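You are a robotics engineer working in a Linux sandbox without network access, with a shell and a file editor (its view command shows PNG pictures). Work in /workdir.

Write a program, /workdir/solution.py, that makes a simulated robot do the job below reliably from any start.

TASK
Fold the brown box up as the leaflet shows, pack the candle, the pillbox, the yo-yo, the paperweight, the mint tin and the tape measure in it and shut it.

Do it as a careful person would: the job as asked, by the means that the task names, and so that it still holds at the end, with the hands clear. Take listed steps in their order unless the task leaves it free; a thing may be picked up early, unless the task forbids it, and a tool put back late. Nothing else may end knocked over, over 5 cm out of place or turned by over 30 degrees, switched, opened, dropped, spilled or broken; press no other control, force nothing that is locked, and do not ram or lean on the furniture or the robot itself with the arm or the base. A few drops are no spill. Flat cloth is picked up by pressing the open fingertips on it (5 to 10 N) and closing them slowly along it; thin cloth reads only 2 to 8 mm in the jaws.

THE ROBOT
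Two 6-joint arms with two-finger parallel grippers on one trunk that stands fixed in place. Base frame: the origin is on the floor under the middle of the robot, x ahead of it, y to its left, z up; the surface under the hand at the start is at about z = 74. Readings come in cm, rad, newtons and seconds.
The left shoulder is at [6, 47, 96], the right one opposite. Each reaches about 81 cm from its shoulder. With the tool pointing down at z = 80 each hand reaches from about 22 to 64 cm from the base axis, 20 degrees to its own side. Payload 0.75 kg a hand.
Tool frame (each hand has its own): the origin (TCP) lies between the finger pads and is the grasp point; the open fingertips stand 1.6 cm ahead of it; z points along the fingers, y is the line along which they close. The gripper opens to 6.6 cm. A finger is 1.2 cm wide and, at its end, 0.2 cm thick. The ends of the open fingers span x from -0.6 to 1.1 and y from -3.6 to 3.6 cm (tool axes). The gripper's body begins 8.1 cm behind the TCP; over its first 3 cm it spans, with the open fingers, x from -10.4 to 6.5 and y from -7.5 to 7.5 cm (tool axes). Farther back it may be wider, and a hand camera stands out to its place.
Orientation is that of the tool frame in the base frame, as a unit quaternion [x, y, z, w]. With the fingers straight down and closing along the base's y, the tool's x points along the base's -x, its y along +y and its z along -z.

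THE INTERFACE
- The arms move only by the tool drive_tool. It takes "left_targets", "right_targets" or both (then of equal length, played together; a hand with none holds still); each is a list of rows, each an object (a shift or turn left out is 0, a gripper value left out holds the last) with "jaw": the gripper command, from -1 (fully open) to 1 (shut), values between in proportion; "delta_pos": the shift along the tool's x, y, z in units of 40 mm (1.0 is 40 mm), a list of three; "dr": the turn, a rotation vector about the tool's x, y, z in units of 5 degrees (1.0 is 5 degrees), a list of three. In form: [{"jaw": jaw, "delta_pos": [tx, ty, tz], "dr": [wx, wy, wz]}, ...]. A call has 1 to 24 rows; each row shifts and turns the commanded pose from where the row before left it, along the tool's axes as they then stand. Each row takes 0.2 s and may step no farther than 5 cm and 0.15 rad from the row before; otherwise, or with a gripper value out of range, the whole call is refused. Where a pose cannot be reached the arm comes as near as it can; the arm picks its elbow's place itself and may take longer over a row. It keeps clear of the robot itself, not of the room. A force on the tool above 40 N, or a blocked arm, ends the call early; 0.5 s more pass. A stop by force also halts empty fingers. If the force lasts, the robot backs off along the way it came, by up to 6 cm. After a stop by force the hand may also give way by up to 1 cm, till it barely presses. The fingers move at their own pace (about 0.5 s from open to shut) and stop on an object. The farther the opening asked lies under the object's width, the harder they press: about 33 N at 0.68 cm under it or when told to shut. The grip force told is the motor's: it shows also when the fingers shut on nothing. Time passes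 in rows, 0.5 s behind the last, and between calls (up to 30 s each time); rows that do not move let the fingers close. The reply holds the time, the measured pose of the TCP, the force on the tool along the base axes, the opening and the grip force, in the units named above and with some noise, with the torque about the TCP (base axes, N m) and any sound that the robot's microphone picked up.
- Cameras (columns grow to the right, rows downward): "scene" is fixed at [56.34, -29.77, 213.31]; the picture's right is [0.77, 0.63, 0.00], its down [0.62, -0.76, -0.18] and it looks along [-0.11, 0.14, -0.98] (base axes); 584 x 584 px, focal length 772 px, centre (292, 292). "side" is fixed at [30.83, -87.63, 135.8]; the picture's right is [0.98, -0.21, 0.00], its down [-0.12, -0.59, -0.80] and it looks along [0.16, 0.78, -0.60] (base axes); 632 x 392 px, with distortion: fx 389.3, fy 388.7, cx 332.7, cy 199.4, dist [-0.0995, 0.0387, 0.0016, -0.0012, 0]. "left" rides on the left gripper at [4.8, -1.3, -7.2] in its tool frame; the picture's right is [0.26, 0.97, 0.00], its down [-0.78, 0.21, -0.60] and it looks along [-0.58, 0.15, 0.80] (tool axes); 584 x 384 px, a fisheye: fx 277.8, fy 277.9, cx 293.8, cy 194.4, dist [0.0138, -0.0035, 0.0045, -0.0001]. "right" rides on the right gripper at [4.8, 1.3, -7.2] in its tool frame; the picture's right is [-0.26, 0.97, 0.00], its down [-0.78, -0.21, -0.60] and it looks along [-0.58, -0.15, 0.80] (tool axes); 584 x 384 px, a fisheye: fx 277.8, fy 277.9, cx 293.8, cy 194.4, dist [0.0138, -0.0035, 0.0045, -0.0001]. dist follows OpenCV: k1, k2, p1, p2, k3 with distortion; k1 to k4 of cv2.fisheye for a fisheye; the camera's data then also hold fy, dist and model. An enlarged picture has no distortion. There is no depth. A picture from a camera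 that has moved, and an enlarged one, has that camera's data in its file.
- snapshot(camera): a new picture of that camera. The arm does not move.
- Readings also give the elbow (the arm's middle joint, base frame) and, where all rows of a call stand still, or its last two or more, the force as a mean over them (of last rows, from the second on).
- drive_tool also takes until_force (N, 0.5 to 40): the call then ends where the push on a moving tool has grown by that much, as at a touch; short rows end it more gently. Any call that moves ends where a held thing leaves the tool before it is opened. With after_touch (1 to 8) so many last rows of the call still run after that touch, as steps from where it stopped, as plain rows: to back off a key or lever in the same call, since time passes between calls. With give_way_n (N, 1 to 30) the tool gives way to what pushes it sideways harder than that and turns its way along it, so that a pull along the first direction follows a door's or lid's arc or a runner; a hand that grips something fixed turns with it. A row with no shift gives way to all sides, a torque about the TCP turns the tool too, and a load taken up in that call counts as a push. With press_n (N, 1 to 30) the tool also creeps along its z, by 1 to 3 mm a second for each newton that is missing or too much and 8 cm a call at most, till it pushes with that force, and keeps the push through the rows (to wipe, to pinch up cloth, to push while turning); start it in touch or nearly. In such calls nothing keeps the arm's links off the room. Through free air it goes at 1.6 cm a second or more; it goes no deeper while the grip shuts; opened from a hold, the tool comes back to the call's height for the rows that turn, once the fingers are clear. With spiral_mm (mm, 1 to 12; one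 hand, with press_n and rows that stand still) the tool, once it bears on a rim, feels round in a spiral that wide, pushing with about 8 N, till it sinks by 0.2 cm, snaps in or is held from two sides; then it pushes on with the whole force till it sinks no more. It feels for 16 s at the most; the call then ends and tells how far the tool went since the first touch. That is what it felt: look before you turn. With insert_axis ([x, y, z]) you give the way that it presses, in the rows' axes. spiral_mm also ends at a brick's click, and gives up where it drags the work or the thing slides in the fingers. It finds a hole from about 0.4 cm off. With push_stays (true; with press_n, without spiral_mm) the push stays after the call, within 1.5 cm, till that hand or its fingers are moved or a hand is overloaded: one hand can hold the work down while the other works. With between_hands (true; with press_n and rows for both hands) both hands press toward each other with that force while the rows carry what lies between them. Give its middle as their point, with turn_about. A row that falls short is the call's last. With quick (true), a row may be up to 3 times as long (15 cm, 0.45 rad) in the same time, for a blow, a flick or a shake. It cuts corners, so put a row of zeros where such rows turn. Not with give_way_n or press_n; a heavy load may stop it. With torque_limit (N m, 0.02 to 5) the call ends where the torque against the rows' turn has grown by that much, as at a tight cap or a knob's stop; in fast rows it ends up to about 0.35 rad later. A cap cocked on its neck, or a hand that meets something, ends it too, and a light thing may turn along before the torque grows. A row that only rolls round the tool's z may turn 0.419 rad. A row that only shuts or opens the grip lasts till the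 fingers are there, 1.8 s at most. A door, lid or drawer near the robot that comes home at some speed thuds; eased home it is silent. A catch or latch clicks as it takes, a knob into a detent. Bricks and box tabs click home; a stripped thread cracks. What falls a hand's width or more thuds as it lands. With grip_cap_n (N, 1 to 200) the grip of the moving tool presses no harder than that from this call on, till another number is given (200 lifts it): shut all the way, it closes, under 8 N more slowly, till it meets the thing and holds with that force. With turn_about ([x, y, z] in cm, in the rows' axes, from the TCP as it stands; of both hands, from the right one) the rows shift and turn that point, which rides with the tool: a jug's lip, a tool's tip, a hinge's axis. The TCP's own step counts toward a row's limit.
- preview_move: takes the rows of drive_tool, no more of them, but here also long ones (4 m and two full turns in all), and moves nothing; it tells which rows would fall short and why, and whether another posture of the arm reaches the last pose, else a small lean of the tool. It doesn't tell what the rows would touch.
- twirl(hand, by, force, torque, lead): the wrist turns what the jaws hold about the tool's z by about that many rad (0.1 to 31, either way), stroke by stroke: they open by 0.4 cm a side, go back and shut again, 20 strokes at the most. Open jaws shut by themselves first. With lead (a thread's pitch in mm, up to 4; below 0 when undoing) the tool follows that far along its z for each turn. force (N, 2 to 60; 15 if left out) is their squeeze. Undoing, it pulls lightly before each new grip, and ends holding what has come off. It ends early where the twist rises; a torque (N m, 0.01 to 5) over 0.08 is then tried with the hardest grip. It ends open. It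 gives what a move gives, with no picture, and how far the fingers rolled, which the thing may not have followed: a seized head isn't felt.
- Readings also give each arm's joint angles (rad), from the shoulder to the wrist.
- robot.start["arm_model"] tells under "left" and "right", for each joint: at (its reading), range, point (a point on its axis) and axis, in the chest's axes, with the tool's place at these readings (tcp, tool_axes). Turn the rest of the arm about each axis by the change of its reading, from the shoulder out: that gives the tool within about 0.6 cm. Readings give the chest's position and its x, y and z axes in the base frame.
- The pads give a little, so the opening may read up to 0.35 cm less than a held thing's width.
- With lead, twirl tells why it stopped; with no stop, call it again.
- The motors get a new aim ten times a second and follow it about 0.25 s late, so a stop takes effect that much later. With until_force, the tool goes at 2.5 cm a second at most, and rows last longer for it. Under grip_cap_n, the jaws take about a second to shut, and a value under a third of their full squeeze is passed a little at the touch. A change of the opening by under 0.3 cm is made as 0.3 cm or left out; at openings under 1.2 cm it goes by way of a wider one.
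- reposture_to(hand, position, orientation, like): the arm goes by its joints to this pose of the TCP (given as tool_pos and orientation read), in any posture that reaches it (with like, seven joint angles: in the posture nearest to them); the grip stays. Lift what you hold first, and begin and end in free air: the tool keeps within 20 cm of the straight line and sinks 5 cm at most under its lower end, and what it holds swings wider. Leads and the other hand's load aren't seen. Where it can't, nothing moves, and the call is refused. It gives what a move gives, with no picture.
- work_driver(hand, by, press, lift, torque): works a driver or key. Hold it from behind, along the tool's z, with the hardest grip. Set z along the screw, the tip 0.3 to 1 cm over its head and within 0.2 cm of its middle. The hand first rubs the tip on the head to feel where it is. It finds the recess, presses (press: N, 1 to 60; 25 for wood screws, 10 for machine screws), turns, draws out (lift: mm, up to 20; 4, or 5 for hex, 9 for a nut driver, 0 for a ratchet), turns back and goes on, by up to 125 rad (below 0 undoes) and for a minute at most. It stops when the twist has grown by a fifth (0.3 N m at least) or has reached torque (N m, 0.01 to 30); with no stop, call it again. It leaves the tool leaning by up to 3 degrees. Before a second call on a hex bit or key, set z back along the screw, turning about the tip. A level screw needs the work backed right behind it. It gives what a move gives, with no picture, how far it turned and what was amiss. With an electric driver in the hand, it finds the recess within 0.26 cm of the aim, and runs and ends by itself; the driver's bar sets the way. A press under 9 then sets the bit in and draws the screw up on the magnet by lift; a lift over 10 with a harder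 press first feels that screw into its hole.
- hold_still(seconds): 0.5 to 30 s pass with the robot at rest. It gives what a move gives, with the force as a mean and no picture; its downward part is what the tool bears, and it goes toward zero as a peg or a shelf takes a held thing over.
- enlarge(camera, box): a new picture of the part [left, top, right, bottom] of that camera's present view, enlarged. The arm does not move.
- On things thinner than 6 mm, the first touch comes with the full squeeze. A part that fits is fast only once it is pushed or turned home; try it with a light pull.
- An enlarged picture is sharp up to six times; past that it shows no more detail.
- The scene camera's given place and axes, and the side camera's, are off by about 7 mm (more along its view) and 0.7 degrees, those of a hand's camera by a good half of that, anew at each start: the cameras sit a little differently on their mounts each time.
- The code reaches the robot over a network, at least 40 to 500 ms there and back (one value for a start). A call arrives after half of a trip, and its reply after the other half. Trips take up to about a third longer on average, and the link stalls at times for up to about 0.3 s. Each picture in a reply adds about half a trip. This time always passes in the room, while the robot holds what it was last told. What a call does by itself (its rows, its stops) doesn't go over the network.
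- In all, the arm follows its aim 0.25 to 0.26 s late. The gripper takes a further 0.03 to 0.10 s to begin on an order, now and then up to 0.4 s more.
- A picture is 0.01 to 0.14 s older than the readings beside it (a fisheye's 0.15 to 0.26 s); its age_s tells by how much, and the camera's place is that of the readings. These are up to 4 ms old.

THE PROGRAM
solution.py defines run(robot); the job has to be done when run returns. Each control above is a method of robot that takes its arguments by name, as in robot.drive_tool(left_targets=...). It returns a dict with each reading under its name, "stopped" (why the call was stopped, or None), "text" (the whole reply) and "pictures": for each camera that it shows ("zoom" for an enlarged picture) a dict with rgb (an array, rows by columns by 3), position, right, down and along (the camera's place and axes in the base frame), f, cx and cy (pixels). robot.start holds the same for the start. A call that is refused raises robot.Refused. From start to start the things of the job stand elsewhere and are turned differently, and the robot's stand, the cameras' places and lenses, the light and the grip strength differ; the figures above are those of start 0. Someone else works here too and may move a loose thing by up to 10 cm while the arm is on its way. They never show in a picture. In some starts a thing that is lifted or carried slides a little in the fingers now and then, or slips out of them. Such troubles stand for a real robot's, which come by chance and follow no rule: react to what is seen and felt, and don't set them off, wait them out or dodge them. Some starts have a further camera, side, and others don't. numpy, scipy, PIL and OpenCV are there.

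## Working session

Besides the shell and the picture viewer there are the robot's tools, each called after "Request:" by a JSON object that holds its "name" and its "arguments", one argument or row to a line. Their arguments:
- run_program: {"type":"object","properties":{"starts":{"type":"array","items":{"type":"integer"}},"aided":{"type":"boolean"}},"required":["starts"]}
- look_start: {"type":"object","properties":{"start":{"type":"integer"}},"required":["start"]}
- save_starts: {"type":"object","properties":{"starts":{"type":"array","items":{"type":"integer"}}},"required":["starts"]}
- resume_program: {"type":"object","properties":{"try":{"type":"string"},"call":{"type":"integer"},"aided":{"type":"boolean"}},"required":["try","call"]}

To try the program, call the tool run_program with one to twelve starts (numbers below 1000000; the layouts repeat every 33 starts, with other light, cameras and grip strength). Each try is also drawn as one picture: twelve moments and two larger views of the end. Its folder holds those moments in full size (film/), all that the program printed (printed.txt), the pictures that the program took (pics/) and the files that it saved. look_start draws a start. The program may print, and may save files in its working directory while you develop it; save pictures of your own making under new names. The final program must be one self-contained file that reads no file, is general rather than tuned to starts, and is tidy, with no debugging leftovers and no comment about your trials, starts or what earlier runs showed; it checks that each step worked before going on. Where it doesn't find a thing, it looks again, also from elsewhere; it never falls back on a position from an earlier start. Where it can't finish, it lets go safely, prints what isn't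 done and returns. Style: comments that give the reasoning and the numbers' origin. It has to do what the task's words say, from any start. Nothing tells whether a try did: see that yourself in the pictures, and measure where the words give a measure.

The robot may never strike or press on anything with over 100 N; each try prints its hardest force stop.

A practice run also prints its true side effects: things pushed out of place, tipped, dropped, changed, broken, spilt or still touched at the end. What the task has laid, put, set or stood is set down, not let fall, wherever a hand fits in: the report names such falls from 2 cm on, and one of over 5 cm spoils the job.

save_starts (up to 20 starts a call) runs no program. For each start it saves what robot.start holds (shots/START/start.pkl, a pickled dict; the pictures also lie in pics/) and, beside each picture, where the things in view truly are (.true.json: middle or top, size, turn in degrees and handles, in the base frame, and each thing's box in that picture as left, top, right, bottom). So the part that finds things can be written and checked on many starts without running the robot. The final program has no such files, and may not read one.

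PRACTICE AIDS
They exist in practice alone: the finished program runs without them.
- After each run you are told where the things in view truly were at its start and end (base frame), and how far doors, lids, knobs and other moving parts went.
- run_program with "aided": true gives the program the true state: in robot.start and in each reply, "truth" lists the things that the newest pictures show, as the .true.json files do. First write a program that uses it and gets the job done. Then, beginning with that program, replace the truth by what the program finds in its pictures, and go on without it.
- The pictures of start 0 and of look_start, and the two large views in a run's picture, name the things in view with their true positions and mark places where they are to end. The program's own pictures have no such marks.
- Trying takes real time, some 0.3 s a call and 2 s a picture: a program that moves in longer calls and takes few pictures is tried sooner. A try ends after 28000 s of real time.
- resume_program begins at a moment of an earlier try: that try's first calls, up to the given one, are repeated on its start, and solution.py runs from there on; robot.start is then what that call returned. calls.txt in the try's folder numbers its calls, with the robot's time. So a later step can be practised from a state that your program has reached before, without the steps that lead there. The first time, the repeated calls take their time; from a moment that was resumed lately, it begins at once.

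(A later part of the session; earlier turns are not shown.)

View /workdir/w/m.png

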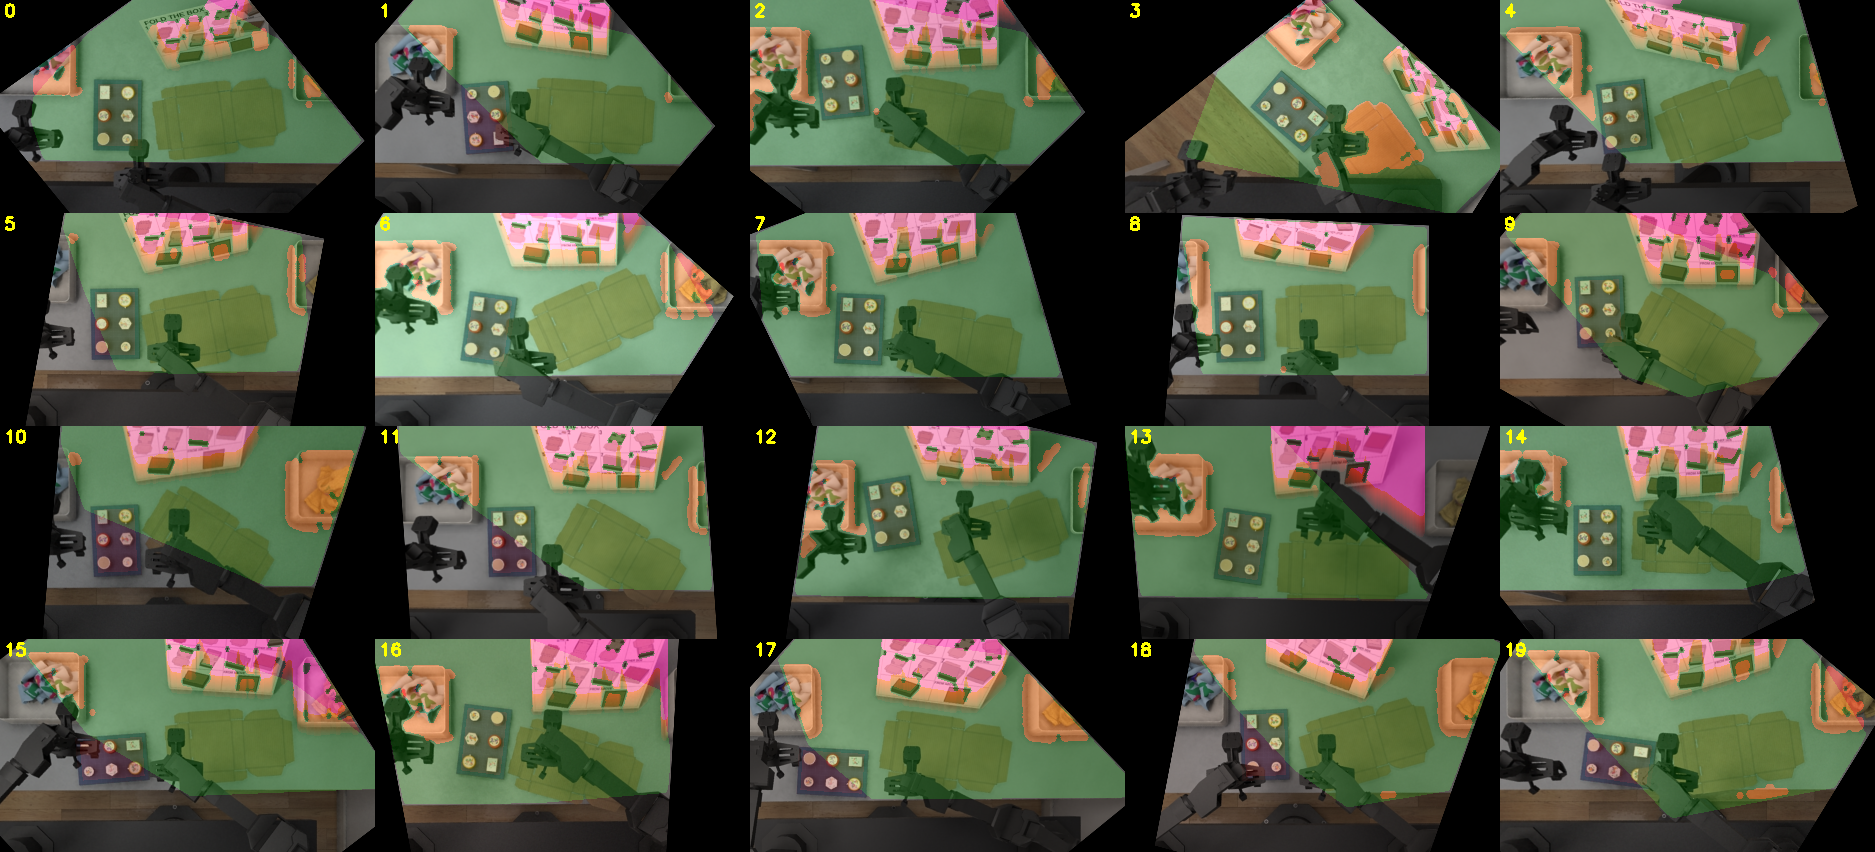

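```bash
cd /workdir; ls; ls s w; wc -l s/*.py w/*.py
```

```text
pics
runs
s
shots
solution.py
start0
w
s:
a_geo.py
b_arms.py
c_box.py
d_cam.py
f_room.py

w:
blank.png
cal1.py
e1.py
e10.py
e11.py
e2.py
e3.py
e4.py
e5.py
e6.py
e7.py
e8.py
e9.py
fing.py
fit1.pkl
fit1.py
fr1.py
kin.py
last.sh
lib0.py
lib1.py
m.png
m2.png
map.py
mk.sh
mont.py
outl.py
p1.py
p2.py
p2_front_ok.py
p3.py
rect0.py
t1.py
t2.py
t3.py
vis0.py
vis1.py
x.py
   192 s/a_geo.py
   211 s/b_arms.py
   156 s/c_box.py
   107 s/d_cam.py
   170 s/f_room.py
    33 w/cal1.py
    19 w/e1.py
     8 w/e10.py
    26 w/e11.py
    22 w/e2.py
    19 w/e3.py
    21 w/e4.py
    16 w/e5.py
    20 w/e6.py
    18 w/e7.py
     9 w/e8.py
     7 w/e9.py
    13 w/fing.py
    38 w/fit1.py
    15 w/fr1.py
    26 w/kin.py
    45 w/lib0.py
   147 w/lib1.py
    17 w/map.py
    15 w/mont.py
    33 w/outl.py
    78 w/p1.py
   105 w/p2.py
   105 w/p2_front_ok.py
   126 w/p3.py
    15 w/rect0.py
    15 w/t1.py
    18 w/t2.py
    12 w/t3.py
    79 w/vis0.py
    23 w/vis1.py
    39 w/x.py
  2018 total
```

```bash
cd /workdir; cat s/a_geo.py s/b_arms.py
```

```text
"""Fold a roll-end mailer box from its flat blank, pack six things in it and shut it.

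Lengths are in cm, forces in N, angles in degrees unless they are joint angles or named as radians.

The job follows the leaflet: side walls, ears, front wall, inner wall into its slots, lid wings and tuck,
back wall; then the things go in and the lid is shut. Every step runs in a loop of look, check, act, so a
step that did not take, or a thing that was moved, is simply met again from what the pictures show.

Two facts shape all the folding. The creases are stiffer than the blank is heavy, so a flap only folds
while something holds the card beside its crease. And a crease springs back to about 0.55 of the angle it
was bent to, less 5 degrees, so a flap that has to stand upright is first bent nearly double.
"""
import re
from typing import NamedTuple, Optional

import cv2
import numpy as np
from scipy.optimize import least_squares
from scipy.spatial.transform import Rotation

# ------------------------------------------------------------------------------------------------ geometry

X, Y, UP = np.eye(3)
TABLE = 74.0    # height of the table top in the base frame
TIP = 1.75      # from the TCP to where the fingertips bear on a surface
WIDE = 6.6      # the gripper's full opening


def vec(*values):
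    return np.array(values, float)


def unit(v):
    return v / np.linalg.norm(v, axis=-1, keepdims=True)


def sin(degrees):
    return np.sin(np.radians(degrees))


def cos(degrees):
    return np.cos(np.radians(degrees))


def spin(rotation_vector):
    return Rotation.from_rotvec(rotation_vector).as_matrix()


def rotation_vector(matrix):
    return Rotation.from_matrix(matrix).as_rotvec()


def turn(axis, degrees):
    """Rotation matrix, or a stack of them for an array of angles."""
    return spin(np.multiply.outer(np.radians(degrees), axis))


class Pose(NamedTuple):
    """Place and axes of the tool, with the opening to ask for there (None keeps the last)."""
    p: np.ndarray
    R: np.ndarray
    opening: Optional[float] = None

    def shifted(self, by):
        return self._replace(p=self.p + by)

    def turned(self, rotation, about):
        return self._replace(p=about + rotation @ (self.p - about), R=rotation @ self.R)

    def pitched(self, degrees, about):
        """Leant about the closing line, which leaves the pads' planes as they are."""
        return self.turned(turn(self.R[:, 1], degrees), about)

    def opened(self, opening):
        return self._replace(opening=opening)

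    @property
    def tips(self):
        """The point midway between the fingertips."""
        return self.p + self.R[:, 2] * TIP


def hand_at(tips, along, across, opening=None):
    """The pose whose fingers point `along`, close along `across` and end either side of `tips`."""
    return Pose(tips - along * TIP, np.c_[np.cross(across, along), across, along], opening)


def straddle(tip, out, roll, width, sign, opening=None):
    """One fingertip on `tip`, the other `width` away in the direction `out` raised by `roll`.

    `sign` picks between the two hand orientations that do this."""
    across = out * cos(roll) + UP * sin(roll)
    return hand_at(tip + across * width / 2, out * sin(roll) - UP * cos(roll), sign * across, opening)


def straddle_outer(tip, out, roll, width, sign, opening=None):
    """As `straddle`, but `tip` is the place of the outer fingertip."""
    return straddle(tip - (out * cos(roll) + UP * sin(roll)) * width, out, roll, width, sign, opening)


# ----------------------------------------------------------------------------------------------- arm model
# Link lengths and joint ranges are those of robot.start["arm_model"]; the arms mirror each other.

SIDE = {"right": 1, "left": -1}
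UPPER_ARM, FOREARM, HAND = vec(6, 0, 30), 30.0, 19.97
JOINT_RANGE = np.array([[-3.05, 3.05], [-1.81, 1.22], [0.04, 3.1], [-3.05, 3.05], [-1.83, 2.19],
                        [-3.05, 3.05]])
# Radians that each joint yields per N m; the drives are soft enough to press by aiming past a surface.
SOFTNESS = vec(6, 2.5, 2.5, 10, 14, 40) / 1000
# Half the dead band, in radians, by which friction leaves each joint short of its aim.
DEAD_BAND = vec(2, 12.5, 6, 4, 3, 5) / 1000
# Points on the hand's outline in tool axes: fingers, finger rail, hand camera and the larger camera housing.
HAND_OUTLINE = np.array([(x, s * y, z) for s in (1, -1) for x, y, z in (
    (0.3, 3.5, 1.6), (0, 4.8, -1.4), (0, 6, -4.4), (2.5, 7.5, -7.3), (-2.5, 7.5, -7.3), (6.2, 2, -6.6),
    (-10.7, 2.5, -9))])


def shoulder(hand):
    return vec(6, -47 * SIDE[hand], 96)


def linkage(hand, q):
    """Tool place and axes at these joint angles, with a point on each joint's axis and its direction."""
    mirror = SIDE[hand]
    p, R, points, axes = shoulder(hand), np.eye(3), [], []
    links = (0 * UP, UPPER_ARM, FOREARM * UP, 0 * UP, 0 * UP, HAND * UP)
    for angle, axis, link in zip(q, (mirror * UP, Y, Y, mirror * UP, Y, mirror * UP), links):
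        points.append(p)
        axes.append(R @ axis)
        R = R @ spin(axis * angle)
        p = p + R @ link
    return p, R, np.array(points), np.array(axes)


def forward(hand, q):
    return Pose(*linkage(hand, q)[:2])


def inverse(hand, p, R):
    """Elbow-up joint angles for one pose or for arrays of poses; NaN where the arm is too short."""
    wrist = p - R[..., 2] * HAND - shoulder(hand)
    out = np.hypot(wrist[..., 0], wrist[..., 1])
    upper, kink = np.linalg.norm(UPPER_ARM), np.arctan2(UPPER_ARM[0], UPPER_ARM[2])
    with np.errstate(invalid="ignore"):
        elbow = np.arccos((out ** 2 + wrist[..., 2] ** 2 - upper ** 2 - FOREARM ** 2) / (2 * upper * FOREARM))
    heading = np.arctan2(wrist[..., 1], wrist[..., 0])
    lift = np.arctan2(out, wrist[..., 2]) - np.arctan2(FOREARM * np.sin(elbow), upper + FOREARM * np.cos(elbow))
    ch, sh, cp, sp = np.cos(heading), np.sin(heading), np.cos(lift + elbow), np.sin(lift + elbow)
    forearm = np.stack([np.stack([ch * cp, sh * cp, -sp], -1), np.stack([-sh, ch, 0 * ch], -1),
                        np.stack([ch * sp, sh * sp, cp], -1)], -2)
    M, mirror = forearm @ R, SIDE[hand]
    return np.stack([mirror * heading, lift - kink, elbow + kink, mirror * np.arctan2(M[..., 1, 2], M[..., 0, 2]),
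                     np.arccos(np.clip(M[..., 2, 2], -1, 1)),
                     mirror * np.arctan2(M[..., 2, 1], -M[..., 2, 0])], -1)


def outline_of(p, R):
    return p[..., None, :] + HAND_OUTLINE @ np.swapaxes(R, -1, -2)


def ease(hand, p, R):
    """How much room, roughly in cm, the arm has to spare at these poses; below 0 it cannot work there.

    It keeps off the stretched elbow, the straight wrist, the joints' ends (the shoulder needs some travel
    left to press with) and the robot's own platform, which the robot refuses to come nearer than x = 18."""
    q = inverse(hand, p, R)
    stretch = 60.0 - np.linalg.norm(p - R[..., 2] * HAND - shoulder(hand), axis=-1)
    body = outline_of(p, R)
    platform = (body[..., 0] - np.where(body[..., 2] < 86, 18.5, 15.5)).min(-1)
    joints = np.minimum.reduce([(1.16 - q[..., 1]) * 25, (q[..., 4] - 0.27) * 12, (2.1 - q[..., 4]) * 12,
                                (2.9 - abs(q[..., 3])) * 12, (2.95 - abs(q[..., 5])) * 12])
    return np.fmin(np.minimum(stretch, platform), joints)


def reaches(hand, poses, spare=0.0):
    return ease(hand, np.array([k.p for k in poses]), np.array([k.R for k in poses])).min() >= spare


def eased(hand, pose, about=None, spare=0.0):
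    """The pose leant toward the shoulder, about the fingertips, just as far as it takes to reach it."""
    axis = unit(np.cross(pose.p - shoulder(hand), UP))
    leant = [pose.turned(turn(axis, k), pose.tips if about is None else about) for k in range(45)]
    room = ease(hand, np.array([k.p for k in leant]), np.array([k.R for k in leant]))
    return leant[np.argmax(np.minimum(room, spare))]


def shoulder_load(points, axes, R):
    """Torque of the arm's own weight on the shoulder, in N m, from the link masses of this kind of arm."""
    masses = ((0.8, points[1] * 0.3 + points[2] * 0.7), (0.32, points[2] * 0.65 + points[4] * 0.35),
              (0.41, points[2] * 0.15 + points[4] * 0.85), (0.12, points[4] + R @ vec(0, 0, 4.5)),
              (0.6, points[4] + R @ vec(-1.2, 0, 9.5)))
    return sum(axes[1] @ np.cross((centre - points[1]) / 100, -9.81 * kg * UP) for kg, centre in masses)


# -------------------------------------------------------------------------------------------------- motion

class Snag(Exception):
    """A move ended early; the step backs off, looks and tries again."""


class Unfinished(Exception):
    """A step cannot be done."""


class Rig:
    """The robot, its newest readings and its two arms."""

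    def __init__(self, robot):
        self.robot, self.reply, self.clicks = robot, robot.start, 0
        self.right, self.left = Arm(self, "right"), Arm(self, "left")
        self.arms = (self.right, self.left)

    def call(self, control, **arguments):
        self.reply = getattr(self.robot, control)(**arguments)
        for line in re.findall(r"heard:.*", self.reply["text"]):
            self.clicks += line.count("click")
        return self.reply

    def picture(self, camera, part=None):
        if part is None:
            return Camera(self.call("snapshot", camera=camera)["pictures"][camera])
        return Camera(self.call("enlarge", camera=camera, box=[int(k) for k in part])["pictures"]["zoom"])


class Arm:
    """Moves a hand to true poses: it allows for the joints' zero errors, their friction and the wanted push."""

    def __init__(self, rig, hand):
        self.rig, self.hand = rig, hand
        self.zero = np.zeros(6)         # true joint angles less their readings
        self.mount = np.zeros(6)        # error of the hand camera's given place and axes
        self.way = np.zeros(6)          # side of its dead band that each joint stands on, -1 to 1
        self.bias = np.zeros((2, 6))    # learnt corrections of the dead band's two sides
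        self.push = np.zeros(3)         # force to exert, base axes
        self.opening, self.cap, self.cap_sent = WIDE, 200, 200
        self.sent = self.reading()      # the commanded pose, from which rows count
        self.goal = self.pose()
        self.in_step = True             # whether `sent` is known to be what the robot holds

    def read(self, name):
        return self.rig.reply[f"{self.hand}_{name}"]

    def reading(self):
        return Pose(vec(*self.read("tool_pos")), Rotation.from_quat(self.read("orientation")).as_matrix())

    def joints(self):
        return vec(*self.read("joint angles"))[[0, 1, 3, 4, 5, 6]]      # the third reading is no real joint

    def pose(self):
        """The true pose; the tool reading adds the digits that the rounded joint readings lack."""
        q = self.joints()
        return forward(self.hand, q + self.zero).shifted(self.reading().p - forward(self.hand, q).p)

    def solve(self, pose):
        q = inverse(self.hand, pose.p, pose.R)
        if np.isnan(q).any():
            raise Snag(f"a pose is out of the {self.hand} arm's reach")
        return q

    def aim(self, pose):
        """The pose to command so that the hand comes to `pose` and pushes as asked."""
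        q = self.solve(pose)
        moved = np.nan_to_num(q - inverse(self.hand, self.goal.p, self.goal.R))
        self.way = np.clip(self.way + moved / 0.002, -1, 1)
        p, R, points, axes = linkage(self.hand, q)
        give = SOFTNESS * (np.cross(axes, p - points) @ self.push) / 100
        # While pressing, the shoulder's dead band must stay taken up toward the push, or the push is lost.
        self.way[1] = np.clip(self.way[1] + 4 * give[1] / DEAD_BAND[1], -1, 1)
        sag = vec(0.5, 3 + 2.6 * (shoulder_load(points, axes, R) - 6.6), 1, 0, 0, 0) / 1000
        friction = DEAD_BAND * self.way + self.bias.mean(0) + (self.bias[1] - self.bias[0]) / 2 * self.way
        self.goal = pose.opened(None)
        return forward(self.hand, q - self.zero - sag + friction + give)

    def rows_to(self, pose, quick):
        aim = self.aim(pose)
        if pose.opening is not None:
            self.opening = pose.opening
        shift, twist = aim.p - self.sent.p, rotation_vector(self.sent.R.T @ aim.R)
        count = int(max(np.linalg.norm(shift) / 4.8, np.linalg.norm(twist) / 0.148) / (3 if quick else 1)) + 1
        rows = [{"jaw": float(np.clip(1 - 2 * self.opening / WIDE, -1, 1)),
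                 "delta_pos": list((self.sent.R @ spin(twist * k / count)).T @ shift / count / 4),
                 "dr": list(np.degrees(twist) / count / 5)} for k in range(count)]
        self.sent = aim
        return rows

    def follow(self, poses, quick=False, carrying=False):
        """Pass through the poses, about one to a row."""
        poses = list(poses)
        for pose in poses:
            self.solve(pose)
        while poses:
            rows, owners = [], []
            while poses and len(rows) < 20:
                more = self.rows_to(poses[0], quick)
                rows += more
                owners += [poses.pop(0)] * len(more)
            for first in range(0, len(rows), 24):
                row = self.send(rows[first:first + 24], quick, carrying)
                if row is not None:
                    poses = owners[first + row:] + poses
                    self.goal = poses[0].opened(None)
                    break

    def send(self, rows, quick, carrying):
        """Run the rows. Returns the row to go on from if a harmless stop broke them off."""
        options = {"quick": True} if quick else {}
        if self.cap != self.cap_sent:
            options["grip_cap_n"] = self.cap_sent = self.cap
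        reply = self.rig.call("drive_tool", **{f"{self.hand}_targets": rows}, **options)
        if not reply["stopped"]:
            if "out of reach" in reply["text"]:
                self.in_step = False
                raise Snag(f"the {self.hand} hand fell short")
            return None
        # Any stop sets the command of both hands to where they stand, and so ends their pushes.
        for arm in self.rig.arms:
            arm.sent = arm.reading()
        if "left the tool" in reply["stopped"] and not carrying:
            # A flap that slides out of a pinch is part of folding it.
            for arm in self.rig.arms:
                if arm is not self and arm.push.any():
                    arm.stay()
            return int(re.search(r"row (\d+)", reply["stopped"])[1]) - 1
        for arm in self.rig.arms:
            arm.goal, arm.push = arm.pose(), np.zeros(3)
        raise Snag(reply["stopped"].split(";")[0])

    def straight(self, *stops, step=3.0, start=None):
        """Poses on straight lines through the stops."""
        poses, last = [], start or self.goal
        for stop in stops:
            shift, twist = stop.p - last.p, rotation_vector(last.R.T @ stop.R)
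            count = int(max(np.linalg.norm(shift) / step, np.linalg.norm(twist) / min(0.11, step / 20))) + 1
            poses += [Pose(last.p + shift * k, last.R @ spin(twist * k), stop.opening)
                      for k in np.arange(1, count + 1) / count]
            last = stop
        return poses

    def line(self, *stops, step=3.0, carrying=False):
        self.follow(self.straight(*stops, step=step), carrying=carrying)

    def travel(self, pose, height=9.0, carrying=False):
        """Go up till the fingertips are `height` over the table, across by the joints, and down to `pose`."""
        def lifted(k):
            return eased(self.hand, k.shifted(UP * max(0.0, TABLE + height - k.tips[2])), spare=-0.25)

        start, end = lifted(self.goal), lifted(pose)
        a, b = self.solve(start), self.solve(end)
        pace = 0.6 if carrying else 1.0
        count = int(max(abs(b - a)[:3].sum() / 0.1, abs(b - a)[3:].max() / 0.3) / pace) + 1
        across = [forward(self.hand, a + (b - a) * k / count).opened(pose.opening) for k in range(1, count + 1)]
        self.follow(self.straight(start) + across + self.straight(pose, start=end), quick=True, carrying=carrying)

    def stay(self, rows=1):
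        self.follow([self.goal] * rows)

    def settle(self, within=0.1, tries=3):
        """Close the gap that friction leaves between goal and pose, and remember what it took."""
        for _ in range(tries):
            if np.linalg.norm(self.pose().p - self.goal.p) <= within:
                return
            gap = self.solve(self.goal) - self.solve(self.pose())
            large = abs(gap) > vec(1, 1, 1, 3, 3, 6) / 1000
            backward = large & (np.sign(gap) != np.sign(self.way))
            self.way[backward] = 0.6 * np.sign(gap[backward])
            self.bias[(gap > 0).astype(int), np.arange(6)] += np.where(large & ~backward, gap, 0)
            self.bias = np.clip(self.bias, -0.02, 0.02)     # a larger gap is a contact, not friction
            self.stay()

    def bear(self, reading):
        """Press down till the force reads so much; about 10 N of that is the shoulder's friction."""
        self.push = -UP * max(reading - 14, 4)
        self.stay(2)
        for _ in range(4):
            missing = reading - self.read("ft_force")[2]
            if missing < 2.5:
                return
            self.push = self.push - UP * min(missing, 13) * 0.9
            self.stay(2)

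    def unload(self):
        """End the push with the next move."""
        self.push = np.zeros(3)

    def grip(self, opening, cap=200):
        self.opening, self.cap = opening, cap
        self.stay(3)
        return self.read("width")

    def back_off(self):
        """Let go and draw the fingers out along their own length, from wherever a move ended."""
        self.unload()
        here = self.pose()
        if here.tips[2] < TABLE + 8:
            self.grip(min(self.read("width") + 1.5, WIDE))
            out = here.shifted(-3 * here.R[:, 2])
            self.line(eased(self.hand, out), eased(self.hand, out.shifted(7 * UP)))
        if not self.in_step:
            # A row that fell short leaves the command unknown; a move by the joints sets it to the reading.
            here = self.reading()
            self.rig.call("reposture_to", hand=self.hand, position=list(here.p + UP),
                          orientation=list(Rotation.from_matrix(here.R).as_quat()), like=self.read("joint angles"))
            self.sent, self.goal, self.in_step = self.reading(), self.pose(), True
```

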